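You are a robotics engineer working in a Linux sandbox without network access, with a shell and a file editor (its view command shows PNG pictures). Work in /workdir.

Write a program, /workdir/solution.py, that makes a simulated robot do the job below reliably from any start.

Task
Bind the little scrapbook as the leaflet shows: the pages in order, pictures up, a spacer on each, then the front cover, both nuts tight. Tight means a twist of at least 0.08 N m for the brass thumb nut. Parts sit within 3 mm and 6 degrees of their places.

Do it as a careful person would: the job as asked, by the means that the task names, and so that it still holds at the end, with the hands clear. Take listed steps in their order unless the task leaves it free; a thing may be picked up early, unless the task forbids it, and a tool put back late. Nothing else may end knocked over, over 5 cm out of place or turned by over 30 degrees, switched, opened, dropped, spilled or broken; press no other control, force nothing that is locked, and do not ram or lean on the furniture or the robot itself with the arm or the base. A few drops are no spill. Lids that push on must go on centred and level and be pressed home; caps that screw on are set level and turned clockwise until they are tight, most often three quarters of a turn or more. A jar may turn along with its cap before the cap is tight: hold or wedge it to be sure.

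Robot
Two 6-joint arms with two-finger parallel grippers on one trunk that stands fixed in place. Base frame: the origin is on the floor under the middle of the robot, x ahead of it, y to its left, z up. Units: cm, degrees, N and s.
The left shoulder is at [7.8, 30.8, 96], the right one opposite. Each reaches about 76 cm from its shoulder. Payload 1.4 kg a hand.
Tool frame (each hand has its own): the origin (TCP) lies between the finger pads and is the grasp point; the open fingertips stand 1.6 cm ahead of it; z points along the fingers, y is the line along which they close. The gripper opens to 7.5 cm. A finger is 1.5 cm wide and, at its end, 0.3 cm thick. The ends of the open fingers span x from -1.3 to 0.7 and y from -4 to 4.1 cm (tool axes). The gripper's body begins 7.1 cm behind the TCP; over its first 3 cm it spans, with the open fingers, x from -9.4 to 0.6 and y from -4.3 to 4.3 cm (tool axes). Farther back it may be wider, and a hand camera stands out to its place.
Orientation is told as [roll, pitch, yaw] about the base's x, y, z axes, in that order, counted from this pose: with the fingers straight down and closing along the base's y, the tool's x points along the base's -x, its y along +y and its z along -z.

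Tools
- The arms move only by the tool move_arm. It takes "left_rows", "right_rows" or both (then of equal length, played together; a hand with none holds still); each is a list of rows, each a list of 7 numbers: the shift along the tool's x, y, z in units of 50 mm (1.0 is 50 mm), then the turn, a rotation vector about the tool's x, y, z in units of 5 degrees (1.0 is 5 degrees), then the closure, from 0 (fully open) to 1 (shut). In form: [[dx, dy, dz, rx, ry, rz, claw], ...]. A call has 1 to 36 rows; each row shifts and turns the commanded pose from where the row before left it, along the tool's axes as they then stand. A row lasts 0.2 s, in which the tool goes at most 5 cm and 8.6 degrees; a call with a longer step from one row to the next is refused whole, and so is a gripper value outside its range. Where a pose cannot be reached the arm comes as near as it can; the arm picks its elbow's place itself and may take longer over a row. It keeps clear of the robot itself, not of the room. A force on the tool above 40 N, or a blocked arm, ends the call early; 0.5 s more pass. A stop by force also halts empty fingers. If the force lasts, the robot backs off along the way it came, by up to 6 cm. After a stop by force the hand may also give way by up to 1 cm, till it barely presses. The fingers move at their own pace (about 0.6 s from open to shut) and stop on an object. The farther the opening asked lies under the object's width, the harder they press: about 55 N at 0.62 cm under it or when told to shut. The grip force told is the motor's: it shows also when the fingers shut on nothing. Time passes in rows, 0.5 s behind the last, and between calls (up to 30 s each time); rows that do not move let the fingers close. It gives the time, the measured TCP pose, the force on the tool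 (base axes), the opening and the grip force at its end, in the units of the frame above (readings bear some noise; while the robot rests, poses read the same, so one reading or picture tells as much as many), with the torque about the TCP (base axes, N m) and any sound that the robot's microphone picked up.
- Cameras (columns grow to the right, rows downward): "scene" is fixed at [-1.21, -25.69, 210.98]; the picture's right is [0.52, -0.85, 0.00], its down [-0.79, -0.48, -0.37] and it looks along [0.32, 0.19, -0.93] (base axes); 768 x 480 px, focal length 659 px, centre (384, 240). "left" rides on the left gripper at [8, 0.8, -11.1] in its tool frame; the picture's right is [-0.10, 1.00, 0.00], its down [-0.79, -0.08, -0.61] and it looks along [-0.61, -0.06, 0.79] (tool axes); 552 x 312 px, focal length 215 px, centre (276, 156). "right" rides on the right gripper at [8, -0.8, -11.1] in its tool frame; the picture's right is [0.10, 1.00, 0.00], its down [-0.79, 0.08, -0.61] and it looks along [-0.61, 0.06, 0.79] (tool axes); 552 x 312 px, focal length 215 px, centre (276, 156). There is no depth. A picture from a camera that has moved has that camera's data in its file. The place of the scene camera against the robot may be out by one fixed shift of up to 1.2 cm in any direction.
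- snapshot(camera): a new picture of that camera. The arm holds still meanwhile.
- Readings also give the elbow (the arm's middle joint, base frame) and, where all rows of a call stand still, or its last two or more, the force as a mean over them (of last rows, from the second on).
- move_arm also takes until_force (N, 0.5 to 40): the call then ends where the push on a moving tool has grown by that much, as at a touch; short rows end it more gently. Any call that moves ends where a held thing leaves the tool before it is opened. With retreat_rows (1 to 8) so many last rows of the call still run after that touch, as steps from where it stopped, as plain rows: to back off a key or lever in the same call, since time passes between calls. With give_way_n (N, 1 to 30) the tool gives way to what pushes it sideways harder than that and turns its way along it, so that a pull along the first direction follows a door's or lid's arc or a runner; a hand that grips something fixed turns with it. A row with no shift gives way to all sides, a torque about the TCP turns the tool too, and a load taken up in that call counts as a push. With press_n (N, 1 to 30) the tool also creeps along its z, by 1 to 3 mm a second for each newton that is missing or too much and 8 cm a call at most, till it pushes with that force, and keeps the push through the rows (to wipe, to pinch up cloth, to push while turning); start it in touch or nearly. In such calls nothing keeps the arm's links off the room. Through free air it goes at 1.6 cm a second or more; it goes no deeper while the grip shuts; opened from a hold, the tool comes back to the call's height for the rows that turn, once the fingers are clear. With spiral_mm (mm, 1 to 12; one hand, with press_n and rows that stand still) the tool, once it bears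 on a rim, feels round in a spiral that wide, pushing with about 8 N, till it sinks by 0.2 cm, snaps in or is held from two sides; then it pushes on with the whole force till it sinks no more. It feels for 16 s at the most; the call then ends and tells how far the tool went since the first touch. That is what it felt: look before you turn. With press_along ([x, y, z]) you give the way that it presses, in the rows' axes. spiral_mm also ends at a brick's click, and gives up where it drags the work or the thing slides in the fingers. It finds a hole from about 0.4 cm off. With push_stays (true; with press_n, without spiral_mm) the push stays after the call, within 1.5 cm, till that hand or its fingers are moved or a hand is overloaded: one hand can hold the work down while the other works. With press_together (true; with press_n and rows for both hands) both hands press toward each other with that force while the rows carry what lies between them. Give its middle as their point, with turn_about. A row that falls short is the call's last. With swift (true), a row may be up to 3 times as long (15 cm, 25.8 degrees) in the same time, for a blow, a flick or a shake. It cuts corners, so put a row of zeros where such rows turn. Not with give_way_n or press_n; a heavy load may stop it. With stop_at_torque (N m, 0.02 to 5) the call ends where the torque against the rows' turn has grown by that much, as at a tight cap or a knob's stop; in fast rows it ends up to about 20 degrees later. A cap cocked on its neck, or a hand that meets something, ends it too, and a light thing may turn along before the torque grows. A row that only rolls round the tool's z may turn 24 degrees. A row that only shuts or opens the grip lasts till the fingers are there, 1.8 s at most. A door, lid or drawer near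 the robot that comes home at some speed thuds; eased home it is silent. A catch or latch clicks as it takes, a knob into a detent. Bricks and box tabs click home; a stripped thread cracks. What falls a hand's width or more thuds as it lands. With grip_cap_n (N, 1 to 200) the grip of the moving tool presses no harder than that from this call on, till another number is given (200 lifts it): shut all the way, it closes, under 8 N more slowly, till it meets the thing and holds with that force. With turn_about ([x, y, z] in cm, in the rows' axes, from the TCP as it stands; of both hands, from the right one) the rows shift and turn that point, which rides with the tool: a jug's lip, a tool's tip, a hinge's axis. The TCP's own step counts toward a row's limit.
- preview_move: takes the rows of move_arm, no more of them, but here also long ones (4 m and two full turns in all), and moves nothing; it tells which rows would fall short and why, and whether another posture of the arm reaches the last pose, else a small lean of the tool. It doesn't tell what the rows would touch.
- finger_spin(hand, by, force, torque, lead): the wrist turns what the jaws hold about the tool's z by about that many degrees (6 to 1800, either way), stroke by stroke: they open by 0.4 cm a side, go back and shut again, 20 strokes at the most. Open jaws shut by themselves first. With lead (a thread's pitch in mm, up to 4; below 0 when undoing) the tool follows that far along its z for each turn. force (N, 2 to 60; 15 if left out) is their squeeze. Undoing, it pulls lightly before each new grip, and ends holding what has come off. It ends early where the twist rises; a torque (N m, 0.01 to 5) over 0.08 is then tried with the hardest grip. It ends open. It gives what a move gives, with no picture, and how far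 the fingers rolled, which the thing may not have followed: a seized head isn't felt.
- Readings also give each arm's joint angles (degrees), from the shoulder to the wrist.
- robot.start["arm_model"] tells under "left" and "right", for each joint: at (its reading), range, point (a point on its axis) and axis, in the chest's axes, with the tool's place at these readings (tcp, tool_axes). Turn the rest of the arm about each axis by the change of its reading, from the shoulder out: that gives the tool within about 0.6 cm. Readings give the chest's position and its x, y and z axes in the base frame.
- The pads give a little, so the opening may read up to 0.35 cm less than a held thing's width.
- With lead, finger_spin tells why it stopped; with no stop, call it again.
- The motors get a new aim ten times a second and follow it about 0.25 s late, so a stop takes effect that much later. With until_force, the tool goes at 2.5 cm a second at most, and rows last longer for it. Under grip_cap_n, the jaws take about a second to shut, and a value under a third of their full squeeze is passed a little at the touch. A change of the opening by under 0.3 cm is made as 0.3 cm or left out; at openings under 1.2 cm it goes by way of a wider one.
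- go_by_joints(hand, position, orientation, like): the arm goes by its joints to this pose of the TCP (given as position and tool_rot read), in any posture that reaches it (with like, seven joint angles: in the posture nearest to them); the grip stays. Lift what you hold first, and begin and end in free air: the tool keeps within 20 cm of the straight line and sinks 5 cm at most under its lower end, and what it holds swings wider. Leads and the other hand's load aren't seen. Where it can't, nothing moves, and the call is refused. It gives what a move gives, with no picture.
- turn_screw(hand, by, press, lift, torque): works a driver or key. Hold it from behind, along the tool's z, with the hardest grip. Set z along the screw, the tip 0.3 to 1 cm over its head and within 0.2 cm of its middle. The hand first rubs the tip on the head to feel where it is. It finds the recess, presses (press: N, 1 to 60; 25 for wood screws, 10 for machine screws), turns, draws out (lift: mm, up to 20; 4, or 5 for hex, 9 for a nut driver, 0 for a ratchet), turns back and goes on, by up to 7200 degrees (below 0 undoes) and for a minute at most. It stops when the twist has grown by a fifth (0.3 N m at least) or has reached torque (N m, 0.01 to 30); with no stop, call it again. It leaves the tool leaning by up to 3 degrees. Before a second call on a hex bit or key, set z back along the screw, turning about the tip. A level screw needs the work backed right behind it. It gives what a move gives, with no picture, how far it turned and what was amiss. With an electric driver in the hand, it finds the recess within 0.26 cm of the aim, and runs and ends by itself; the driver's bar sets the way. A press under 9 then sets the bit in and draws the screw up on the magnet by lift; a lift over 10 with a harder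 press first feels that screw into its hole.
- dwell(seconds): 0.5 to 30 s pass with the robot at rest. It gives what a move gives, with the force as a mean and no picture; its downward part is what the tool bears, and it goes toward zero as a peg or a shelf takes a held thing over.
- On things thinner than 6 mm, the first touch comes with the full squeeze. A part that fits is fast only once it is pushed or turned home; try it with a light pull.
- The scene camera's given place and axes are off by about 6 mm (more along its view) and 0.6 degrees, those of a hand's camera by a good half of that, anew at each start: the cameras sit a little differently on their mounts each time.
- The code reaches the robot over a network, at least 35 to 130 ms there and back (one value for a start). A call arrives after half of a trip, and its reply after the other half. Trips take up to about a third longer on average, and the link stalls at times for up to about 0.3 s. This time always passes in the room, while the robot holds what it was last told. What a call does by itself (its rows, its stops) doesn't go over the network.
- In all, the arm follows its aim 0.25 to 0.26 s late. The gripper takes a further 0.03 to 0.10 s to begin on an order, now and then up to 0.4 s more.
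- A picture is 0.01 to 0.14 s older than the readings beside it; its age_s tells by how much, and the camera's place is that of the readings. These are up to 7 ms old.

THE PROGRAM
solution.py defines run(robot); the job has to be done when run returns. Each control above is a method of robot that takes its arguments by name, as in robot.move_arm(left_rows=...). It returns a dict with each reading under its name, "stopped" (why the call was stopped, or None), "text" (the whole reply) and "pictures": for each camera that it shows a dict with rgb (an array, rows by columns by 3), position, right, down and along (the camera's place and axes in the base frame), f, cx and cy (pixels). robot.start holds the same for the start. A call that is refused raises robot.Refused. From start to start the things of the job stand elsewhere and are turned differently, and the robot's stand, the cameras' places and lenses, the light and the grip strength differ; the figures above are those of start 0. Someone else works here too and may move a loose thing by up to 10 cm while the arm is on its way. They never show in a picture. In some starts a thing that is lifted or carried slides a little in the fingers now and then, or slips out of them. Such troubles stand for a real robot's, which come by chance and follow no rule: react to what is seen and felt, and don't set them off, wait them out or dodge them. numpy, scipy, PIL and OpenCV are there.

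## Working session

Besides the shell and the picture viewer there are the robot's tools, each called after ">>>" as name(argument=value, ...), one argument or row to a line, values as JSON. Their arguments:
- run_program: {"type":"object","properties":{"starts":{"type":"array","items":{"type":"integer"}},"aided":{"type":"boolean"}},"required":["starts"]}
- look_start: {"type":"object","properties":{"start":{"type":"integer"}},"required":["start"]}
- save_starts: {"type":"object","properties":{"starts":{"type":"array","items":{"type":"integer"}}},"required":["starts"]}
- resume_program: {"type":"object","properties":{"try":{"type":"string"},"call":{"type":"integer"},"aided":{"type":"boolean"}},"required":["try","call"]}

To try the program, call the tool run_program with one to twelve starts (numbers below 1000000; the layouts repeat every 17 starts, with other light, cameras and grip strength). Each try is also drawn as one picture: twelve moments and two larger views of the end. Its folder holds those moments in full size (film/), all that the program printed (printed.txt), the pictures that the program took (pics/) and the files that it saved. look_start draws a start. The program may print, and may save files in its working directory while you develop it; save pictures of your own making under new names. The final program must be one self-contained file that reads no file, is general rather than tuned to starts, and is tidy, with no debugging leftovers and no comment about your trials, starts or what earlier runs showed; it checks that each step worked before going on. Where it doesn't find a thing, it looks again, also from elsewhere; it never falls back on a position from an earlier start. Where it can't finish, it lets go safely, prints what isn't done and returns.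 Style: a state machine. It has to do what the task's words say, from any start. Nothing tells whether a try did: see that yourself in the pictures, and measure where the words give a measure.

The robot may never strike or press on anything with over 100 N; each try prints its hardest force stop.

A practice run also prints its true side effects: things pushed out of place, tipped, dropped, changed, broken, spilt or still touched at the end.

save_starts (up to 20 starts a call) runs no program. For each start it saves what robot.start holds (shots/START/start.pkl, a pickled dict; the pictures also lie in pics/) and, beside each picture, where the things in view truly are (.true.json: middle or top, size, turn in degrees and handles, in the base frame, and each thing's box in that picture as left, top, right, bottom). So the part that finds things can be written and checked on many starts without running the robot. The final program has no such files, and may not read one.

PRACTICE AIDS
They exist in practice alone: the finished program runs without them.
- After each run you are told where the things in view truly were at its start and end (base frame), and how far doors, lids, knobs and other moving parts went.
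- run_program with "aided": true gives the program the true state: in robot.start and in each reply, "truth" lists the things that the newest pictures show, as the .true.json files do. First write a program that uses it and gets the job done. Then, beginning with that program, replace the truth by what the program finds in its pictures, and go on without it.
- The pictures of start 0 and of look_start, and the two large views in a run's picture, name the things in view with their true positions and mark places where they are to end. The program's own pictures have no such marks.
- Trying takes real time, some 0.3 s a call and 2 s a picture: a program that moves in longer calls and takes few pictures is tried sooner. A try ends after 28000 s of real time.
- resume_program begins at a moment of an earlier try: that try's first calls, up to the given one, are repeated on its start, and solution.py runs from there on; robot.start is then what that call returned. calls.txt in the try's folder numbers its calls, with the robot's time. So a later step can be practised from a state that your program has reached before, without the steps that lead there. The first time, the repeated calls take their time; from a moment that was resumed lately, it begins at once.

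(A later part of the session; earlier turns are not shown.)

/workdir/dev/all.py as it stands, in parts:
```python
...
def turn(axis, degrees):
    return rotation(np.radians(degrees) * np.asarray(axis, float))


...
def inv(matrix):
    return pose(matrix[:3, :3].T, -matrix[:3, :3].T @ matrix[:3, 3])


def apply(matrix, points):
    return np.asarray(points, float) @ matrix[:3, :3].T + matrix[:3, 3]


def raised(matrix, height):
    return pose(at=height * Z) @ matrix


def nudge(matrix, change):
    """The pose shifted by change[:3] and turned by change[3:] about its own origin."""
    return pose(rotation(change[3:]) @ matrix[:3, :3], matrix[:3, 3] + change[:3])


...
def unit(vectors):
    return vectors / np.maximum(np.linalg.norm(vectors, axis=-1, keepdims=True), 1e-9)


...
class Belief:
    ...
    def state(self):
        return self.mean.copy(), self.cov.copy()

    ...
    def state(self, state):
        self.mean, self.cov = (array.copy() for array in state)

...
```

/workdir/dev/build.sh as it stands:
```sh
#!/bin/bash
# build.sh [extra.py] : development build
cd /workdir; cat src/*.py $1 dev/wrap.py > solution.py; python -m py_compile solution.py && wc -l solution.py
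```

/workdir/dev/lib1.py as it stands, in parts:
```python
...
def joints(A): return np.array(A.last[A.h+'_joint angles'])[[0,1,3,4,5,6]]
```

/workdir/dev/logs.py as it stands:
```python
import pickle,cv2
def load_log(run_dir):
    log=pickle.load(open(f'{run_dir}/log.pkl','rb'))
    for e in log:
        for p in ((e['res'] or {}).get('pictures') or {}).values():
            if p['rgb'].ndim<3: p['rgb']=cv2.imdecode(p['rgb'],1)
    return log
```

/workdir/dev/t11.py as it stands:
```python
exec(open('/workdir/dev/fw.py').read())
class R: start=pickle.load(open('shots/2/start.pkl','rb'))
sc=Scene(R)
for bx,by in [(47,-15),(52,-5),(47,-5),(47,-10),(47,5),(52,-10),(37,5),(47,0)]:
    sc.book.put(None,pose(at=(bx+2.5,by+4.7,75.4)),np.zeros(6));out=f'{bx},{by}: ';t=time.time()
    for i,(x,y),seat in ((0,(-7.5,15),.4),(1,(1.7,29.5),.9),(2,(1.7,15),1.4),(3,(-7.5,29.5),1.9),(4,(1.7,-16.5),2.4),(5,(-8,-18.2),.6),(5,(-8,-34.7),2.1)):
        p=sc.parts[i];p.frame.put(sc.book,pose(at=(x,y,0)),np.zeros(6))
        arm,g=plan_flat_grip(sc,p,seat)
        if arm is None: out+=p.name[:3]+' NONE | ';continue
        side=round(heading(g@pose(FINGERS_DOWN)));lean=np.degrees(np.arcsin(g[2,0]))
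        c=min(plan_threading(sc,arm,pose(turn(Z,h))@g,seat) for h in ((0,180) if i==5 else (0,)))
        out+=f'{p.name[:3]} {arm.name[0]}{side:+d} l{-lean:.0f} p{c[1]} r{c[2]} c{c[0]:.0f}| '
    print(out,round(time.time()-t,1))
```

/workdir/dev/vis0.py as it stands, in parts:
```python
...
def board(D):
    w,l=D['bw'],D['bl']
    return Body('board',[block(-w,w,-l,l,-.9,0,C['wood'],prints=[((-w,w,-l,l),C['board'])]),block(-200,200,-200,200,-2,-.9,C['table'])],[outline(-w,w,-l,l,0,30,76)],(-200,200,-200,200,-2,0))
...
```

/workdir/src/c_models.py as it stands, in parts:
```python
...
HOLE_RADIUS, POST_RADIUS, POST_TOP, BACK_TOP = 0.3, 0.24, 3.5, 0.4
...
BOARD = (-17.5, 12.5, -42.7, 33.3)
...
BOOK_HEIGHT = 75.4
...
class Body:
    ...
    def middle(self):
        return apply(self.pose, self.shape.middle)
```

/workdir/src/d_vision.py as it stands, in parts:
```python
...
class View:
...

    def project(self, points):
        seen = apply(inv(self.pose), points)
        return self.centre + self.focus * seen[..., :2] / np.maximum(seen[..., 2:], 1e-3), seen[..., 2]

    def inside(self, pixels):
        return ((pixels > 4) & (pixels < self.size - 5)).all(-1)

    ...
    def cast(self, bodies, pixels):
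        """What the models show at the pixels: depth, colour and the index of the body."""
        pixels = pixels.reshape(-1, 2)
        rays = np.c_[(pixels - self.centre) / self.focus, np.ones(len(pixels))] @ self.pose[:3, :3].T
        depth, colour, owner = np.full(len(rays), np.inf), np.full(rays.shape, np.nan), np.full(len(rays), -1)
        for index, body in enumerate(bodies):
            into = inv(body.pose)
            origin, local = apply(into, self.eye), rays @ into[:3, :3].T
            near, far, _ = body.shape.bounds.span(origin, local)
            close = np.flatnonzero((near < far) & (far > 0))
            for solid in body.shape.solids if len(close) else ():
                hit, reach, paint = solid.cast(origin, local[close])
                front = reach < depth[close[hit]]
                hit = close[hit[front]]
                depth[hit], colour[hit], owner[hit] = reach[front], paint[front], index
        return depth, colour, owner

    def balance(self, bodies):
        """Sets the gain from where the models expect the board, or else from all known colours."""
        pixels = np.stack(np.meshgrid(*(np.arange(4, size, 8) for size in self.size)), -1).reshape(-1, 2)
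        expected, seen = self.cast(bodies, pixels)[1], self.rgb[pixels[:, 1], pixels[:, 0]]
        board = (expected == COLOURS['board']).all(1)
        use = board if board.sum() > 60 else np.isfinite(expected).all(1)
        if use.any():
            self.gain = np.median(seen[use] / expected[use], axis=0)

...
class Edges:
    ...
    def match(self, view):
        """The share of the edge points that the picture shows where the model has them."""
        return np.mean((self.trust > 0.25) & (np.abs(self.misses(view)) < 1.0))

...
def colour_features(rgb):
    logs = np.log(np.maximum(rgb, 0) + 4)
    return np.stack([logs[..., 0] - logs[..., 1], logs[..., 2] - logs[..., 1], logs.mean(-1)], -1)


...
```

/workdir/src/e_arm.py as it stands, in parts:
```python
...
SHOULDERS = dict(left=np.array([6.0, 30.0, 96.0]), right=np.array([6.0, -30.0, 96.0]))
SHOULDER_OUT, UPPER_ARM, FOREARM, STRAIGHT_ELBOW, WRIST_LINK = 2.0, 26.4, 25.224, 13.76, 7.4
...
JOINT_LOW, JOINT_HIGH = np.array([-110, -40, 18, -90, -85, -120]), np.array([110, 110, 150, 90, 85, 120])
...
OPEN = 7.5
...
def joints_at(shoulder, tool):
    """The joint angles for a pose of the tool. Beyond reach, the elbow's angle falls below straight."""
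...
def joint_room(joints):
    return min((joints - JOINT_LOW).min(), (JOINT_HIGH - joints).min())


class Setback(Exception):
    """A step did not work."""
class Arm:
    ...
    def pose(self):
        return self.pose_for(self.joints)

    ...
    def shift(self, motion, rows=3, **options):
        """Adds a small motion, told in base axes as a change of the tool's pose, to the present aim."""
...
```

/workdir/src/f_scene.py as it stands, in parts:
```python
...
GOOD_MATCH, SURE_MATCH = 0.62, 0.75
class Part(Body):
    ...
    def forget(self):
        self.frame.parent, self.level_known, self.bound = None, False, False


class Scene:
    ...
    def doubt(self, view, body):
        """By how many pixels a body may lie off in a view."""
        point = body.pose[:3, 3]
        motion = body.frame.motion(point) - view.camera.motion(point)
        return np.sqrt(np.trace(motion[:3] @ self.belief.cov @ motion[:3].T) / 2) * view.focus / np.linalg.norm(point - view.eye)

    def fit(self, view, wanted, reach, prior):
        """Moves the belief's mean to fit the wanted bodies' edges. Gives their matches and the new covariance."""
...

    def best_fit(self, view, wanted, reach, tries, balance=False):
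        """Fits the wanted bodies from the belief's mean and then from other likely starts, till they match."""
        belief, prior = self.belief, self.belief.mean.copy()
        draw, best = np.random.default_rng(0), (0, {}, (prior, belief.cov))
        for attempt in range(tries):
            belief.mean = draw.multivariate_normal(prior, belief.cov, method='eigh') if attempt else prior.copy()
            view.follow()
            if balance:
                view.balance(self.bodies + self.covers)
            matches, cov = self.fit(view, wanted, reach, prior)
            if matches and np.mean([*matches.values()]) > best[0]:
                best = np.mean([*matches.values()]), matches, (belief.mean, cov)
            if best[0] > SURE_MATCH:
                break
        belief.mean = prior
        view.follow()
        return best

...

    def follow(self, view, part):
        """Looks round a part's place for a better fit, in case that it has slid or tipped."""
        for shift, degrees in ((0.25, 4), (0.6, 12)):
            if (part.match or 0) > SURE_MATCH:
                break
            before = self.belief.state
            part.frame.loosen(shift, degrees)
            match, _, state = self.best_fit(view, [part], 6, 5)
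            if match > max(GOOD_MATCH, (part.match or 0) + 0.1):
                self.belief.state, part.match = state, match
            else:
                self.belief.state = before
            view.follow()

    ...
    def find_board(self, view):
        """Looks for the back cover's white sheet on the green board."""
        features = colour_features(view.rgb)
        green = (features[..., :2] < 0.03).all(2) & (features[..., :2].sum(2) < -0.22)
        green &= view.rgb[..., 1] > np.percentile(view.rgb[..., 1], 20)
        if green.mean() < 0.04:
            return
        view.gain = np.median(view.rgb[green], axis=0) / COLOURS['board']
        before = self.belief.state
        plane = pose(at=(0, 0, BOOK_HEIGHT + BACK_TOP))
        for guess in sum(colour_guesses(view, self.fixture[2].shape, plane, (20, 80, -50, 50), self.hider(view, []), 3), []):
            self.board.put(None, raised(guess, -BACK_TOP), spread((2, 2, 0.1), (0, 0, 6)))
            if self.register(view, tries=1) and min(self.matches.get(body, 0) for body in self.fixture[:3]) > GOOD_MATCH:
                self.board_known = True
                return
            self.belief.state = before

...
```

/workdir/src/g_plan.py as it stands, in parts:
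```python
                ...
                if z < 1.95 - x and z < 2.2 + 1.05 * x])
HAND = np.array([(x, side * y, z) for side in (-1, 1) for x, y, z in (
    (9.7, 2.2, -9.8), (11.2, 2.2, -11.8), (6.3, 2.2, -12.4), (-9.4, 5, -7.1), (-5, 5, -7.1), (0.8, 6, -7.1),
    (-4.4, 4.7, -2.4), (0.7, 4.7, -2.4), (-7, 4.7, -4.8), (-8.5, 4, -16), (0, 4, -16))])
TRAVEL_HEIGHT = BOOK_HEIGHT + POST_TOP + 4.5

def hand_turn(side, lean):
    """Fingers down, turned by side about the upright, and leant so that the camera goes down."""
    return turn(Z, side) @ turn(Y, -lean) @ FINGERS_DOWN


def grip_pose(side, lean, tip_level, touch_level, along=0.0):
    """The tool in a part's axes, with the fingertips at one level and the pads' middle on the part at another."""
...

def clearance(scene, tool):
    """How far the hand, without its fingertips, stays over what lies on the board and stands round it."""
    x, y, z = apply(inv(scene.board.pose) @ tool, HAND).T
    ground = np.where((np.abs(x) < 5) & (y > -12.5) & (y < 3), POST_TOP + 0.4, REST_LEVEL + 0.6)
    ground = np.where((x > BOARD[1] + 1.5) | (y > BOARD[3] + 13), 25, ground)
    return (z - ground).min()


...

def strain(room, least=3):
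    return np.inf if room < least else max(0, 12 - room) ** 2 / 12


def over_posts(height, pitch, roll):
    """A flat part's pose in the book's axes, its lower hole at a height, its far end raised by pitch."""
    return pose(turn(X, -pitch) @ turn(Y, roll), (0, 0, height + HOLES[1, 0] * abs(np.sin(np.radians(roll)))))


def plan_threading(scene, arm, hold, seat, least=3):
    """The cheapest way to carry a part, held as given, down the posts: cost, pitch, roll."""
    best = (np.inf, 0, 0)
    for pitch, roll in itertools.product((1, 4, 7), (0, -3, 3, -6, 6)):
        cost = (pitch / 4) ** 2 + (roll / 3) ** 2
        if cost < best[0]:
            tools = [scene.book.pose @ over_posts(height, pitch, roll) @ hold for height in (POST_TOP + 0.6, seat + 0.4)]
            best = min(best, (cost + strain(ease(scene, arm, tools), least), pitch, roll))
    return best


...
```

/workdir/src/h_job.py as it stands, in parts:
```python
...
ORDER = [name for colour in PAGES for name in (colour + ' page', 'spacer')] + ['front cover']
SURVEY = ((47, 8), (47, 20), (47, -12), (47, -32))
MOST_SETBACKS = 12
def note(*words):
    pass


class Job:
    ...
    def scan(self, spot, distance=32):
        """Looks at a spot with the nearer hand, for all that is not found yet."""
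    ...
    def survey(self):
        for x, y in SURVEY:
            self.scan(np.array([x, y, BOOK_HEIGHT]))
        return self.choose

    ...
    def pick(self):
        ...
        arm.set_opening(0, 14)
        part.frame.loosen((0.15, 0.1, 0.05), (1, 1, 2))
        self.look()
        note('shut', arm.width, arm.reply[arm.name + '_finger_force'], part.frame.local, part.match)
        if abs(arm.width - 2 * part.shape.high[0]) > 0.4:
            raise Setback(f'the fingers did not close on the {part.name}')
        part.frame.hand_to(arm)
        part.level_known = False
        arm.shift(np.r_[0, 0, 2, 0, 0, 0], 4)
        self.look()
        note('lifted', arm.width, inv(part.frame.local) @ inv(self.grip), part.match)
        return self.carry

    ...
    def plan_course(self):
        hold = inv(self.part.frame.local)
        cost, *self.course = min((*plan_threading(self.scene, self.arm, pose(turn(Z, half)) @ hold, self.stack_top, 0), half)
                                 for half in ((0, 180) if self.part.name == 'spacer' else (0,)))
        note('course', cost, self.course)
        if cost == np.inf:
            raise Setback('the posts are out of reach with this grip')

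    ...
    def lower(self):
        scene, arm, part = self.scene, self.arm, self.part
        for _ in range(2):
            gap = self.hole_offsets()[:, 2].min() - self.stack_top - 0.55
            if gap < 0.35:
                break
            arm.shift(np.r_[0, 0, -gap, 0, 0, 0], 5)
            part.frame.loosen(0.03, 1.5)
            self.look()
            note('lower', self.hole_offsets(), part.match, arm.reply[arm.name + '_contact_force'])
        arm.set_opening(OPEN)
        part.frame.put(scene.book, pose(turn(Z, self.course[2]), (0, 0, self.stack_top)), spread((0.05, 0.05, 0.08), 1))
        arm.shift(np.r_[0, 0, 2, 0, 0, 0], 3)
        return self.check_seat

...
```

```bash
cd /workdir && cat runs/012_start2/notes.txt runs/012_start12/notes.txt| cut -c1-220; python - <<'E'
exec(open('/workdir/dev/logs.py').read())
for r in ('012_start2','012_start12'):
    L=load_log('/workdir/runs/'+r)
    for e in L[-3:]:
        print(e['name'],str(e['args'])[:600]);print('   ',e['res']['text'][:500])
E
```

```text
0 0s STATE start None
4 6s STATE survey None
6 9s scan True ['pink page']
8 15s scan True []
11 21s scan True []
13 24s scan True []
13 24s STATE choose None
14 28s STATE pick blue page
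19 37s hover [0.21 0.01 0.11] 0.99 [-0.06 0.02 -0.34 0.32 0.04 0.02]
21 39s hover [0.06 0.00 0.16] 1.00 [-0.04 -0.16 -0.30 0.35 0.01 -0.06]
23 40s down [-0.03 0.03 -0.05] 0.99
25 43s shut 5.58 10.90 [-7.59 14.95 -0.01 -1.35 -0.20 0.79] 0.99
27 44s lifted 5.58 [0.01 0.34 -0.20 2.23 0.34 -0.38] 0.97
27 44s STATE carry blue page
27 44s course inf [0, 0, 0]
27 44s SETBACK the posts are out of reach with this grip
27 44s STATE recover blue page
0 0s STATE start None
4 7s STATE survey None
6 10s scan True ['blue page', 'yellow page', 'green page', 'pink page', 'nut']
8 16s scan True ['blue page', 'pink page']
11 24s SETBACK a picture shows nothing that is known
11 24s STATE recover None
snapshot {'camera': 'left'}
    taken
move_arm {'left_rows': [[-0.023, -0.005, -0.098, 0.0, 0.0, 0.0, 1.0], [-0.024, -0.005, -0.098, 0.0, 0.0, 0.0, 1.0], [-0.023, -0.006, -0.098, 0.0, 0.0, 0.0, 1.0], [-0.023, -0.005, -0.098, 0.0, 0.0, 0.0, 1.0]]}
    time_s: 44.4
left_position: [41.24, 15.72, 76.82]
left_tool_rot: [-5.1, -12.8, -90.0]
left_contact_force: [0.5, -0.2, -0.4]
left_wrist_torque: [-0.01, -0.05, -0.05]
left_width: 5.58
left_finger_force: 10.9
left_joint angles: [22.1, 40.5, 0.0, 99.0, 40.4, 76.2, -68.5]
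left_elbow: [23.71, 22.78, 116.09]
right_position: [32.03, -37.08, 94.26]
right_tool_rot: [-2.7, -12.9, 0.6]
right_contact_force: [1.0, 0.5, 1.1]
right_wrist_torque: [-0.01, 0.03, -0.05]
right_width: 7.5
right_finger_force: 0.0
righ
snapshot {'camera': 'left'}
    taken
move_arm {'left_rows': [[0.048, 0.016, 0.089, -0.07, 0.279, 0.081, 0.0], [0.419, 0.385, -0.077, -0.002, -0.19, -0.442, 0.0], [0.404, 0.403, -0.084, -0.026, -0.2, -0.438, 0.0], [0.387, 0.421, -0.09, -0.051, -0.206, -0.434, 0.0], [0.371, 0.439, -0.095, -0.076, -0.212, -0.43, 0.0], [0.354, 0.455, -0.099, -0.104, -0.215, -0.425, 0.0], [0.337, 0.472, -0.102, -0.131, -0.216, -0.419, 0.0], [0.32, 0.488, -0.102, -0.16, -0.215, -0.414, 0.0], [0.0, -0.0, -0.0, 0.0, -0.0, -0.0, 0.0]]}
    time_s: 20.8
left_position: [31.36, 37.0, 94.01]
left_tool_rot: [-0.9, -12.1, 1.7]
left_contact_force: [1.2, -0.3, 0.5]
left_wrist_torque: [0.01, -0.01, 0.01]
left_width: 7.5
left_finger_force: 0.0
left_joint angles: [-15.5, -2.6, 0.0, 115.4, 55.7, 86.2, -13.6]
left_elbow: [6.82, 30.19, 122.41]
right_position: [29.6, -37.02, 93.96]
right_tool_rot: [-0.4, -9.3, -0.4]
right_contact_force: [-0.3, -0.5, 0.2]
right_wrist_torque: [0.01, 0.04, -0.01]
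right_width: 7.5
right_finger_force: 0.1
right_joint
move_arm {'right_rows': [[0.081, 0.002, -0.008, 0.09, 0.14, 0.059, 0.0], [-0.267, 0.527, 0.045, -0.116, 0.095, -0.524, 0.0], [-0.291, 0.513, 0.049, -0.106, 0.096, -0.525, 0.0], [-0.315, 0.499, 0.05, -0.096, 0.097, -0.527, 0.0], [-0.338, 0.484, 0.052, -0.085, 0.097, -0.528, 0.0], [-0.36, 0.467, 0.053, -0.075, 0.098, -0.529, 0.0], [-0.382, 0.45, 0.052, -0.064, 0.096, -0.531, 0.0], [-0.402, 0.431, 0.052, -0.054, 0.096, -0.532, 0.0], [-0.423, 0.412, 0.05, -0.044, 0.094, -0.533, 0.0], [-0.442, 0.392, 0.048, -0.034, 0.091, -0.534, 0.0], [-0.0, -0.0, -0.0, -0.0, -0.0, 0.0, 0.0]]}
    time_s: 23.6
left_position: [31.36, 37.0, 94.01]
left_tool_rot: [-0.9, -12.1, 1.7]
left_contact_force: [1.6, -0.8, 0.2]
left_wrist_torque: [0.02, 0.02, 0.01]
left_width: 7.5
left_finger_force: 0.1
left_joint angles: [-15.6, -2.7, 0.0, 115.4, 55.7, 86.2, -13.6]
left_elbow: [6.71, 30.2, 122.39]
right_position: [42.08, -13.42, 93.8]
right_tool_rot: [0.5, -5.9, 23.6]
right_contact_force: [-3.9, -2.0, -1.3]
right_wrist_torque: [0.05, -0.02, 0.01]
right_width: 7.5
right_finger_force: 0.1
right_joint a
snapshot {'camera': 'right'}
    taken
```

```bash
cd /workdir && python dev/replay.py runs/012_start12 "[6,8,11]" "(0,0,552,312)" 1 2 | cut -c1-200
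```

```text
6 []
6 []
6 [('board', 1.0), ('cradl', 0.97), ('back', 0.99), ('posts', 0.78)]
8 [('board', 1.0), ('cradl', 0.97), ('back', 0.99), ('posts', 0.73), ('front', 0.97), ('space', 1.0), ('space', 1.0), ('nut', 0.74)]
11 []
```

View /workdir/v/a.png

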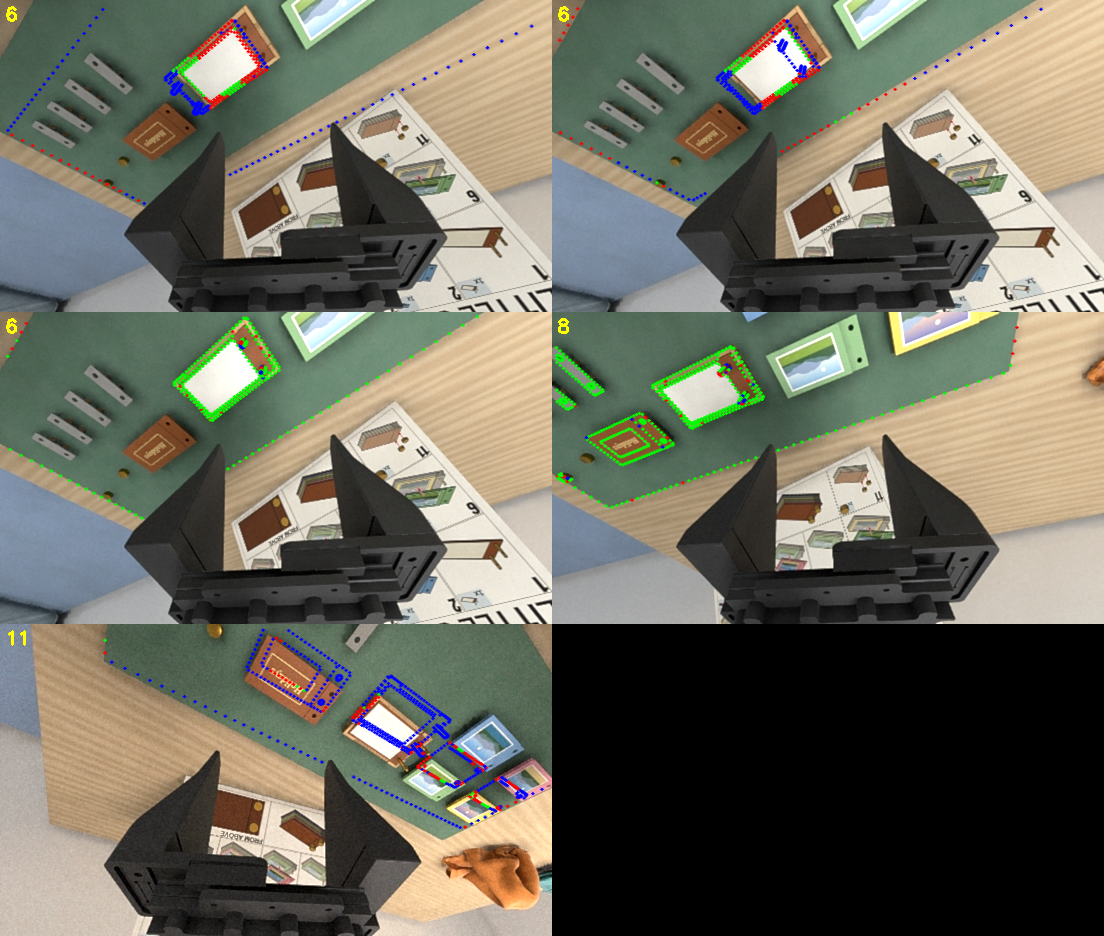

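```bash
cd /workdir && cat > dev/ed.py <<'E'
def sub(path, a, b, count=1):
    path='/workdir/src/'+path if '/' not in path else path
    s=open(path).read()
    assert a in s, (path, a)
    open(path,'w').write(s.replace(a,b,count))
def between(path, a, b, new):
    path='/workdir/src/'+path if '/' not in path else path
    s=open(path).read(); i=s.index(a); j=s.index(b,i+1) if b else len(s)
    open(path,'w').write(s[:i]+new+s[j:])
E
python - <<'E'
exec(open('/workdir/dev/ed.py').read())
between('f_scene.py','    def best_fit(','    def follow(self, view, part)','''    def draws(self, count):
        return np.random.default_rng(0).multivariate_normal(self.belief.mean, self.belief.cov, count, method='eigh')

    def coarse_starts(self, view, count):
        """The likely values of the belief under which the models' colours fall best on the picture's."""
        pixels = view.grid(6)
        depth, colour, owner = view.cast(self.bodies + self.covers, pixels)
        use = np.isfinite(colour).all(1) & (owner < len(self.bodies))
        if not use.any():
            return []
        points = view.eye + depth[use, None] * view.rays(pixels[use])
        _, kind, sizes = np.unique(colour[use], axis=0, return_inverse=True, return_counts=True)
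        weights, expected = 1 / np.sqrt(sizes[kind.ravel()]), colour_features(colour[use])
        features = colour_features(cv2.blur(view.rgb, (3, 3)) / view.gain)
        draws, scores = self.draws(800), []
        for motion in (draws - self.belief.mean) @ (view.camera.motion(view.eye) - self.board.motion(view.eye)).T:
            spots = view.project(points, nudge(view.pose, motion))[0]
            column, row = np.clip(spots.round(), 0, view.size - 1).astype(int).T
            scores.append(weights @ np.exp(-0.5 * (((features[row, column] - expected) / (0.13, 0.15, 0.4)) ** 2).sum(1)))
        return draws[np.argsort(scores)[::-1][:count]]

    def best_fit(self, view, wanted, reach, starts):
        """Fits the wanted bodies from one start after the other, till they match: score, matches and state."""
        belief, prior = self.belief, self.belief.mean.copy()
        best = 0, {}, belief.state
        for belief.mean in starts:
            matches, cov = self.fit(view, wanted, reach, prior)
            if matches and np.mean([*matches.values()]) > best[0]:
                best = np.mean([*matches.values()]), matches, (belief.mean, cov)
            if best[0] > SURE_MATCH:
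                break
        belief.mean = prior
        view.follow()
        return best

    def register(self, view, tries=5):
        """Fits all that is known to a view, and learns from the bodies that match. Tells whether it fitted."""
        belief, prior = self.belief, self.belief.mean.copy()
        view.follow()
        view.balance(self.bodies + self.covers)
        reach = int(np.clip(2.5 * self.doubt(view, self.fixture[0]), 3, 12))
        best = self.best_fit(view, self.bodies, reach, [prior])
        if best[0] < SURE_MATCH and tries:
            best = max(best, self.best_fit(view, self.bodies, 7, self.coarse_starts(view, tries)), key=lambda fit: fit[0])
        score, self.matches, (mean, cov) = best
        if score > 0.45:
            belief.mean = mean
            fitting = [body for body, match in self.matches.items() if body in self.fixture or match > GOOD_MATCH]
            belief.cov = self.fit(view, fitting, 2, prior)[1] if 0 < len(fitting) < len(self.matches) else cov
            view.balance(self.bodies + self.covers)
        else:
            self.matches = {}
        view.follow()
        for part in self.parts:
            part.match = self.matches.get(part)
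        return bool(self.matches)

''')
sub('f_scene.py','self.best_fit(view, [part], 6, 5)','self.best_fit(view, [part], 6, [self.belief.mean, *self.draws(4)])')
sub('f_scene.py','self.register(view, tries=1)','self.register(view, tries=0)')
between('d_vision.py','    def project(self','    def inside','''    def grid(self, step):
        return np.stack(np.meshgrid(*(np.arange(step // 2, size, step) for size in self.size)), -1).reshape(-1, 2)

    def rays(self, pixels):
        return np.c_[(pixels - self.centre) / self.focus, np.ones(len(pixels))] @ self.pose[:3, :3].T

    def project(self, points, camera=None):
        seen = apply(inv(self.pose if camera is None else camera), points)
        return self.centre + self.focus * seen[..., :2] / np.maximum(seen[..., 2:], 1e-3), seen[..., 2]

''')
sub('d_vision.py','''        pixels = pixels.reshape(-1, 2)
        rays = np.c_[(pixels - self.centre) / self.focus, np.ones(len(pixels))] @ self.pose[:3, :3].T
''','''        rays = self.rays(pixels.reshape(-1, 2))
''')
sub('d_vision.py','''        pixels = np.stack(np.meshgrid(*(np.arange(4, size, 8) for size in self.size)), -1).reshape(-1, 2)
''','''        pixels = self.grid(8)
''')
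sub('e_arm.py','''    return min((joints - JOINT_LOW).min(), (JOINT_HIGH - joints).min())
''','''    """The degrees that the joints have to spare. For the stretched arm, each cm to spare counts as four."""
    return min((joints - JOINT_LOW).min(), (JOINT_HIGH - joints).min(), 26 * np.radians(joints[2] - STRAIGHT_ELBOW) ** 2)
''')
sub('h_job.py','''        for x, y in SURVEY:
            self.scan(np.array([x, y, BOOK_HEIGHT]))
''','''        for spot in TABLE_SPOTS:
            if not self.scene.board_known:
                self.scan(np.array([*spot, BOOK_HEIGHT]))
        if not self.scene.board_known:
            raise Setback('the book is not found')
        for spot in BOARD_SPOTS:
            self.scan(apply(self.scene.board.pose, (*spot, 0)))
''')
sub('h_job.py','SURVEY = ((47, 8), (47, 20), (47, -12), (47, -32))','''TABLE_SPOTS = ((47, 6), (47, -12), (38, 15), (56, 0), (38, -25))
BOARD_SPOTS = ((-3, 18), (-3, -14), (-3, -33))''')
sub('h_job.py','arm.shift(np.r_[0, 0, 2, 0, 0, 0], 4)','arm.shift(np.r_[0, 0, 2.6, 0, 0, 0], 4)')
sub('h_job.py','arm.shift(np.r_[0, 0, 2, 0, 0, 0], 3)','arm.shift(np.r_[0, 0, 2.6, 0, 0, 0], 4)')
E
sed -i 's/sc.book.put(None/sc.board.put(None/; s/p.frame.put(sc.book/p.frame.put(sc.board/' dev/t11.py; python dev/t11.py
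```

```text
47,-15: blu r+90 l12 p1 r0 c0| yel l-90 l24 p7 r-6 c9| gre l-90 l32 p4 r-3 c3| pin l-90 l32 p4 r-3 c3| fro r-90 l-0 p1 r0 c0| spa r-90 l8 p1 r0 c0| spa r-90 l8 p1 r0 c0|  0.5
52,-5: blu l-90 l24 p4 r-6 c6| yel l-90 l24 p4 r-6 c6| gre l-90 l32 p4 r-3 c2| pin l-90 l32 p4 r-3 c2| fro r-90 l-12 p1 r-3 c6| spa r+90 l24 p1 r-6 c8| spa r-90 l36 p1 r-3 c1|  0.9
47,-5: blu l-90 l12 p1 r-6 c4| yel l-90 l20 p1 r0 c0| gre l-90 l20 p1 r0 c0| pin l-90 l20 p1 r0 c0| fro r+90 l20 p1 r0 c1| spa r+90 l20 p1 r0 c1| spa r-90 l20 p1 r0 c1|  0.6
47,-10: blu l-90 l24 p1 r-6 c4| yel l-90 l24 p1 r-3 c2| gre l-90 l24 p4 r-3 c2| pin l-90 l24 p4 r-3 c2| fro r-90 l-8 p1 r0 c2| spa r-90 l12 p1 r0 c0| spa r-90 l12 p1 r0 c0|  0.5
47,5: blu l-90 l8 p1 r0 c0| yel l-90 l8 p1 r0 c0| gre l-90 l8 p1 r0 c0| pin l-90 l8 p1 r0 c0| fro l-90 l32 p1 r0 c0| spa l-90 l16 p1 r0 c0| spa r+90 l36 p1 r-3 c2|  0.6
52,-10: blu NONE | yel NONE | gre l-90 l32 p1 r-6 c10| pin l-90 l40 p4 r-3 c3| fro r-90 l-4 p1 r-3 c3| spa r-90 l-4 p1 r-3 c3| spa r-90 l-4 p1 r-3 c3|  0.9
37,5: blu l-90 l8 p1 r0 c0| yel l-90 l8 p1 r0 c0| gre l-90 l8 p1 r0 c0| pin l-90 l8 p1 r0 c0| fro l-90 l12 p1 r0 c0| spa l-90 l8 p1 r0 c0| spa r-90 l16 p1 r0 c0|  0.3
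47,0: blu l-90 l12 p1 r0 c0| yel l-90 l12 p1 r0 c0| gre l-90 l12 p1 r0 c0| pin l-90 l12 p1 r0 c0| fro r+90 l28 p1 r-3 c1| spa r+90 l24 p1 r-6 c4| spa r-90 l28 p1 r-3 c1|  0.7
```

```bash
cd /workdir && cat > dev/t14.py <<'E'
exec(open('/workdir/dev/fw.py').read())
sh=SHOULDERS['left']
def margin(tool):
    j=joints_at(sh,tool);b=np.radians(j[2]-STRAIGHT_ELBOW)
    return 6.45*b*b if b>0 else b/0.0775
for bx,by in [(52,-10),(47,-15),(52,-5)]:
    book=pose(at=(bx+2.5,by+4.7,75.4));print(bx,by)
    for lean in (16,24,28,32,36):
        g=grip_pose(-90,lean,-0.42,.1);out=f'{lean}: '
        for pitch in (1,5):
          for roll in (-3,-6,-9,-12,-15):
            t=[book@over_posts(h,pitch,roll)@g for h in (4.1,.8)]
            out+=f'{min(margin(x) for x in t):5.1f}'
          out+=f' cam {apply(inv(book)@t[1],HAND)[[0,1,2,11,12,13],2].min():.1f} |'
        print(out)
E
python dev/t14.py
```

```text
52 -10
16:  -4.3 -3.2 -2.0 -0.9  0.1 cam 8.2 | -3.2 -2.1 -0.9  0.1  1.2 cam 7.3 |
24:  -2.2 -1.1  0.0  1.1  2.2 cam 6.5 | -1.2 -0.0  1.1  2.2  3.2 cam 5.5 |
28:  -1.2 -0.1  1.0  2.1  3.1 cam 5.6 | -0.2  0.9  2.0  3.1  4.2 cam 4.6 |
32:  -0.2  0.8  1.9  3.0  4.1 cam 4.6 |  0.7  1.8  2.9  4.0  5.1 cam 3.6 |
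36:   0.7  1.8  2.8  3.9  4.9 cam 3.6 |  1.6  2.7  3.8  4.9  5.9 cam 2.6 |
47 -15
16:  -3.4 -2.4 -1.4 -0.4  0.6 cam 8.2 | -2.1 -1.1 -0.1  0.8  1.8 cam 7.3 |
24:  -0.9  0.1  1.0  2.0  3.0 cam 6.5 |  0.2  1.3  2.2  3.2  4.2 cam 5.5 |
28:   0.2  1.2  2.2  3.2  4.1 cam 5.6 |  1.4  2.4  3.4  4.4  5.3 cam 4.6 |
32:   1.3  2.3  3.3  4.3  5.2 cam 4.6 |  2.5  3.5  4.5  5.5  6.4 cam 3.6 |
36:   2.4  3.4  4.4  5.4  6.3 cam 3.6 |  3.6  4.6  5.6  6.5  7.5 cam 2.6 |
52 -5
16:  -1.6 -0.4  0.7  1.9  3.0 cam 8.2 | -0.6  0.5  1.7  2.8  4.0 cam 7.3 |
24:   0.2  1.4  2.6  3.7  4.9 cam 6.5 |  1.1  2.3  3.5  4.7  5.8 cam 5.5 |
28:   1.1  2.3  3.4  4.6  5.7 cam 5.6 |  2.0  3.2  4.3  5.5  6.7 cam 4.6 |
32:   1.9  3.1  4.2  5.4  6.5 cam 4.6 |  2.8  4.0  5.1  6.3  7.5 cam 3.6 |
36:   2.7  3.9  5.0  6.2  7.3 cam 3.6 |  3.6  4.7  5.9  7.1  8.2 cam 2.6 |
```

```bash
cd /workdir && python - <<'E'
import json,glob,numpy as np
for s in range(17):
    T={}
    for f in glob.glob(f'shots/{s}/pics/*.true.json'):
        for t in json.load(open(f))['things']: T[t['name']]=t
    b=np.array(T['green craft board']['centre'])+(2.5,4.7,0);b[2]=0
    print(s,[(n[:14],(np.array(t['centre'])-b).round().astype(int).tolist(),np.round(t['size']).astype(int).tolist(),int(t['yaw'])) for n,t in T.items() if not any(k in n for k in ('page','spacer','nut','board','back','front','folded'))])
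E
```

```text
Traceback (most recent call last):
  File "<stdin>", line 6, in <module>
KeyError: 'green craft board'
```

```bash
cd /workdir && python - <<'E'
import json,glob,numpy as np
for s in range(17):
    T={}
    for f in glob.glob(f'shots/{s}/pics/*.true.json'):
        for t in json.load(open(f))['things']: T[t['name']]=t
    b=np.array(T['scrapbook front']['centre'])-(1.7,-21.3,0);b[2]=0
    print(s,[(n[:14],(np.array(t['centre'])-b).round().astype(int).tolist(),np.round(t.get('size',[0])).astype(int).tolist(),int(t.get('yaw',0))) for n,t in T.items() if not any(k in n for k in ('page','spacer','nut','board','back','front','folded'))])
E
```

```text
0 [('orange t-shirt', [12, 54, 77], [0], 0)]
1 []
2 []
3 [('orange t-shirt', [12, 54, 77], [0], 0)]
4 [('scrapbook leaf', [25, 0, 87], [42, 19, 26], -91)]
5 []
6 []
7 []
8 []
9 []
10 []
11 [('orange t-shirt', [12, 54, 77], [0], 0)]
12 []
13 []
14 [('orange t-shirt', [12, 54, 77], [0], 0)]
15 []
16 []
```

```bash
cd /workdir && python - <<'E'
exec(open('/workdir/dev/ed.py').read())
between('g_plan.py','HAND = np.array','TRAVEL_HEIGHT','''FINGER = np.array([(x, y * (0.3 + 0.16 * (1.68 - z)), z) for y in (0, 1) for z in (1.68, 1.25, 0.5, -0.3, -1.2, -2.4, -4.5)
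                   for x in np.linspace(max(z - 2.18, -7), min(1.95 - z, 0.7), int(3.8 - z))])
BODY = np.array([(x, y, z) for y in (-1, 0, 1) for x, y, z in (
    (9.7, 2.2 * y, -9.8), (11.2, 2.2 * y, -11.8), (6.3, 2.2 * y, -12.4), (-9.4, 5 * y, -7.1), (-5, 5 * y, -7.1),
    (0.8, 6 * y, -7.1), (-8.5, 4 * y, -16), (0, 4 * y, -16))])
''')
between('g_plan.py','def clearance(','def strain(','''class Obstacles:
    """Boxes round what the hands must keep off: the things, the board, and the room beyond the board."""

    def __init__(self, scene, spare=None):
        boxes = [(body.pose, solid.corners) for body in scene.bodies if body is not spare for solid in body.shape.solids]
        boxes += [(scene.board.pose, np.array(corners)) for corners in (
            [(BOARD[1] + 1.5, -60, -5), (60, 60, 25)], [(-10, BOARD[3] + 13, -5), (60, 90, 12)])]
        self.into = np.array([inv(place) for place, _ in boxes])
        self.low, self.high = (np.array([pick(corners, axis=0) for _, corners in boxes]) for pick in (np.min, np.max))

    def distance(self, points):
        local = points @ self.into[:, :3, :3].swapaxes(1, 2) + self.into[:, None, :3, 3]
        return np.maximum(self.low[:, None] - local, local - self.high[:, None]).max(2).min(0)

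    def clear(self, tool, opening):
        """Whether the hand stays clear at a pose. Only the fingertips may come as near as a touch."""
        fingers = np.vstack([(FINGER + opening / 2 * Y) * (1, side, 1) for side in (-1, 1)])
        margins = np.r_[np.clip(0.3 * (1.0 - fingers[:, 2]), -0.03, 0.4), np.full(len(BODY), 0.8)]
        return (self.distance(apply(tool, np.vstack([fingers, BODY]))) > margins).all()

    def ease(self, arm, tools, opening=OPEN):
        """The least joint room over some poses; below zero if one of them can't be taken."""
        room = min(arm.room(tool) for tool in tools)
        return room if room < 0 or all(self.clear(tool, opening) for tool in tools) else -1


''')
between('g_plan.py','def plan_threading(',None,'''def plan_threading(scene, obstacles, arm, hold, seat, least=3):
    """The cheapest way to carry a part, held as given, down the posts: cost, pitch, roll."""
    best = (np.inf, 0, 0)
    for pitch, roll in itertools.product((1, 4, 7), (0, -3, 3, -6, 6, -8, 8)):
        cost = (pitch / 4) ** 2 + (roll / 3) ** 2
        if cost < best[0]:
            tools = [scene.book.pose @ over_posts(height, pitch, roll) @ hold for height in (POST_TOP + 0.6, seat + 0.8)]
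            best = min(best, (cost + strain(obstacles.ease(arm, tools), least), pitch, roll))
    return best


def plan_flat_grip(scene, part, seat):
    """The arm and grip (the tool in the part's axes) with which a flat part is best taken to the posts."""
    best, long, obstacles = (np.inf, None, None), part.shape.middle[1] < -1, Obstacles(scene, part)
    for arm, side, lean in itertools.product(scene.arms, (-90, 90), range(-28, 41, 4)):
        grip = grip_pose(side, lean, -0.42, part.shape.thickness / 2)
        tool = part.pose @ grip
        cost = ((lean - 8) / 12) ** 2 + 6 * (long and side > 0) + strain(obstacles.ease(arm, [tool, raised(tool, 1.5)]))
        for half in (0,) if long else (0, 180):
            if cost < best[0]:
                total = cost + plan_threading(scene, obstacles, arm, pose(turn(Z, half)) @ grip, seat)[0]
                best = min(best, (total, arm, grip), key=lambda plan: plan[0])
    return best[1:]


def plan_view(scene, arm, target, distance):
    """A pose from which the arm's camera has a point in the clear part of its picture, or None."""
    toward, obstacles = target - arm.shoulder, Obstacles(scene)
    facing, best = np.degrees(np.arctan2(toward[1], toward[0])), (np.inf, None)
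    for side, lean in itertools.product((0, -25, 25, -50, 50), (5, 15, 25, 35)):
        rot = hand_turn(facing + side, lean)
        tool = pose(rot, target - rot @ (arm.camera.anchor[:3, 3] + distance * unit(np.array([-0.36, 0, 0.93]))))
        room = obstacles.ease(arm, [tool]) if scene.board_known else arm.room(tool)
        best = min(best, (strain(room) + (side / 40) ** 2 + (lean / 20) ** 2, tool), key=lambda plan: plan[0])
    return best[1]


''')
between('h_job.py','        hold = inv(self.part.frame.local)','        note(\'course\'','''        hold, obstacles = inv(self.part.frame.local), Obstacles(self.scene, self.part)
        cost, *self.course = min(
            (*plan_threading(self.scene, obstacles, self.arm, pose(turn(Z, half)) @ hold, self.stack_top, 0), half)
            for half in ((0, 180) if self.part.name == 'spacer' else (0,)))
''')
sub('/workdir/dev/t11.py','plan_threading(sc,arm','plan_threading(sc,Obstacles(sc,p),arm')
sub('/workdir/dev/t11.py','    print(out','        p.forget()\n    print(out')
E
python dev/t11.py
```

```text
47,-15: blu r+90 l12 p1 r0 c0| yel l-90 l28 p7 r-3 c5| gre l-90 l32 p4 r-3 c3| pin l-90 l28 p7 r-3 c5| fro r-90 l-0 p1 r0 c0| spa r-90 l8 p1 r0 c0| spa r-90 l8 p1 r0 c0|  0.6
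52,-5: blu l-90 l32 p4 r-3 c2| yel l-90 l28 p4 r-3 c4| gre l-90 l32 p4 r-3 c2| pin l-90 l28 p4 r-3 c4| fro r-90 l-12 p1 r-3 c6| spa r+90 l36 p1 r-3 c1| spa r-90 l36 p1 r-3 c1|  1.0
47,-5: blu l-90 l20 p1 r0 c0| yel l-90 l20 p1 r0 c0| gre l-90 l20 p1 r0 c0| pin l-90 l20 p1 r0 c0| fro r+90 l20 p1 r0 c1| spa r+90 l20 p1 r0 c1| spa r-90 l20 p1 r0 c1|  0.8
47,-10: blu l-90 l24 p4 r-3 c2| yel l-90 l24 p4 r-3 c2| gre l-90 l24 p4 r-3 c2| pin l-90 l24 p4 r-3 c2| fro r-90 l-8 p1 r0 c2| spa r-90 l12 p1 r0 c0| spa r-90 l12 p1 r0 c0|  0.6
47,5: blu l-90 l8 p1 r0 c0| yel l-90 l8 p1 r0 c0| gre l-90 l8 p1 r0 c0| pin l-90 l8 p1 r0 c0| fro l-90 l32 p1 r0 c0| spa l-90 l16 p1 r0 c0| spa r+90 l36 p1 r-3 c2|  0.7
52,-10: blu l-90 l40 p4 r-3 c3| yel l-90 l28 p7 r-6 c10| gre l-90 l40 p4 r-3 c3| pin l-90 l28 p7 r-6 c10| fro r-90 l-4 p1 r-3 c3| spa r-90 l-4 p1 r-3 c3| spa r-90 l-4 p1 r-3 c3|  1.0
37,5: blu l-90 l8 p1 r0 c0| yel l-90 l8 p1 r0 c0| gre l-90 l8 p1 r0 c0| pin l-90 l8 p1 r0 c0| fro l-90 l12 p1 r0 c0| spa l-90 l8 p1 r0 c0| spa r-90 l16 p1 r0 c0|  0.4
47,0: blu l-90 l12 p1 r0 c0| yel l-90 l12 p1 r0 c0| gre l-90 l12 p1 r0 c0| pin l-90 l12 p1 r0 c0| fro r+90 l28 p1 r-3 c1| spa l-90 l28 p1 r0 c0| spa r-90 l28 p1 r-3 c1|  0.8
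```

```bash
cd /workdir && dev/build.sh dev/x.py
```

```text
1400 solution.py
```

>>> run_program(
  starts=[12,8],
)

```text
start 12: the program ran to its end; ended at 154 s after 123 calls; force stops 0; side effects: mini spacer1 is still touched; picture: runs/013_start12/film.png
truly, at the start (base frame, cm): blue scrapbook page middle [32.0, 20.0, 75.7], turned -90.0 degrees; grey spacer strip middle [31.5, -8.5, 75.5], turned -90.0 degrees; yellow scrapbook page middle [41.2, 34.5, 75.7], turned -90.0 degrees; grey spacer strip middle [31.5, -14.0, 75.5], turned -90.0 degrees; green scrapbook page middle [41.2, 20.0, 75.7], turned -90.0 degrees; grey spacer strip middle [31.5, -19.5, 75.5], turned -90.0 degrees; pink scrapbook page middle [32.0, 34.5, 75.7], turned -90.0 degrees; grey spacer strip middle [31.5, -25.0, 75.5], turned -90.0 degrees; scrapbook front middle [41.2, -11.6, 75.6], turned -90.0 degrees; brass thumb nut middle [41.2, -22.5, 74.9], turned -90.0 degrees; brass thumb nut middle [42.7, -30.7, 74.9], turned -43.0 degrees; scrapbook back middle [39.5, 4.9, 77.1], turned -90.0 degrees; green craft board middle [37.0, 5.0, 74.6], turned -90.0 degrees
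truly, at the end (base frame, cm): blue scrapbook page middle [39.5, 5.0, 76.1], turned -89.0 degrees; grey spacer strip middle [39.6, 9.7, 76.1], turned -91.0 degrees; yellow scrapbook page middle [39.5, 5.1, 76.6], turned -90.0 degrees; grey spacer strip middle [39.9, 9.6, 81.7], turned -91.0 degrees; green scrapbook page middle [41.2, 20.0, 75.7], turned -90.0 degrees; grey spacer strip middle [31.5, -19.5, 75.5], turned -90.0 degrees; pink scrapbook page middle [32.0, 34.5, 75.7], turned -90.0 degrees; grey spacer strip middle [31.5, -25.0, 75.5], turned -90.0 degrees; scrapbook front middle [41.2, -11.6, 75.6], turned -90.0 degrees; brass thumb nut middle [41.2, -22.5, 74.9], turned -90.0 degrees; brass thumb nut middle [42.7, -30.7, 74.9], turned -43.0 degrees; scrapbook back middle [39.5, 4.9, 77.1], turned -90.0 degrees; green craft board middle [37.0, 5.0, 74.6], turned -90.0 degrees; scrapbook leaflet middle [70.7, 3.9, 86.8], turned -79.0 degrees
real 184 sim 153.8 calls 124 todo 6 setbacks 1

start 8: the program ran to its end; ended at 125 s after 77 calls; force stops 0; side effects: mini spacer0 is still touched; picture: runs/013_start8/film.png
truly, at the start (base frame, cm): blue scrapbook page middle [47.0, 5.0, 75.7], turned -90.0 degrees; grey spacer strip middle [46.5, -23.5, 75.5], turned -90.0 degrees; yellow scrapbook page middle [56.2, 19.5, 75.7], turned -90.0 degrees; grey spacer strip middle [46.5, -29.0, 75.5], turned -90.0 degrees; green scrapbook page middle [56.2, 5.0, 75.7], turned -90.0 degrees; grey spacer strip middle [46.5, -34.5, 75.5], turned -90.0 degrees; pink scrapbook page middle [47.0, 19.5, 75.7], turned -90.0 degrees; grey spacer strip middle [46.5, -40.0, 75.5], turned -90.0 degrees; scrapbook front middle [56.2, -26.6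, 75.6], turned -90.0 degrees; brass thumb nut middle [56.2, -37.5, 74.9], turned -90.0 degrees; brass thumb nut middle [54.1, -49.1, 74.0], turned -31.0 degrees; green craft board middle [52.0, -10.0, 74.6], turned -90.0 degrees; scrapbook back middle [54.5, -10.1, 77.1], turned -90.0 degrees
truly, at the end (base frame, cm): blue scrapbook page middle [54.5, -9.9, 76.1], turned -91.0 degrees; grey spacer strip middle [55.0, -4.7, 80.0], turned 96.0 degrees; yellow scrapbook page middle [56.2, 19.5, 75.7], turned -90.0 degrees; grey spacer strip middle [46.5, -29.0, 75.5], turned -90.0 degrees; green scrapbook page middle [56.2, 5.0, 75.7], turned -90.0 degrees; grey spacer strip middle [46.5, -34.5, 75.5], turned -90.0 degrees; pink scrapbook page middle [47.0, 19.5, 75.7], turned -90.0 degrees; grey spacer strip middle [46.5, -40.0, 75.5], turned -90.0 degrees; scrapbook front middle [56.2, -26.6, 75.6], turned -90.0 degrees; brass thumb nut middle [56.2, -37.5, 74.9], turned -90.0 degrees; brass thumb nut middle [54.1, -49.1, 74.0], turned -31.0 degrees; scrapbook back middle [54.5, -10.0, 77.1], turned -90.0 degrees; green craft board middle [52.0, -10.0, 74.6], turned -90.0 degrees; scrapbook leaflet middle [83.6, -11.8, 86.8], turned -79.0 degrees; orange t-shirt middle [66.1, 48.7, 77.3], its own corners (two of the hem, then the upper outer ends) [[58.8, 48.7, 73.6], [66.0, 50.1, 73.6], [71.4, 39.3, 73.6], [61.2, 57.1, 73.6]], the middle of its top edge [74.0, 47.7, 74.2], 19% lying open
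real 169 sim 124.4 calls 78 todo 8 setbacks 1
```

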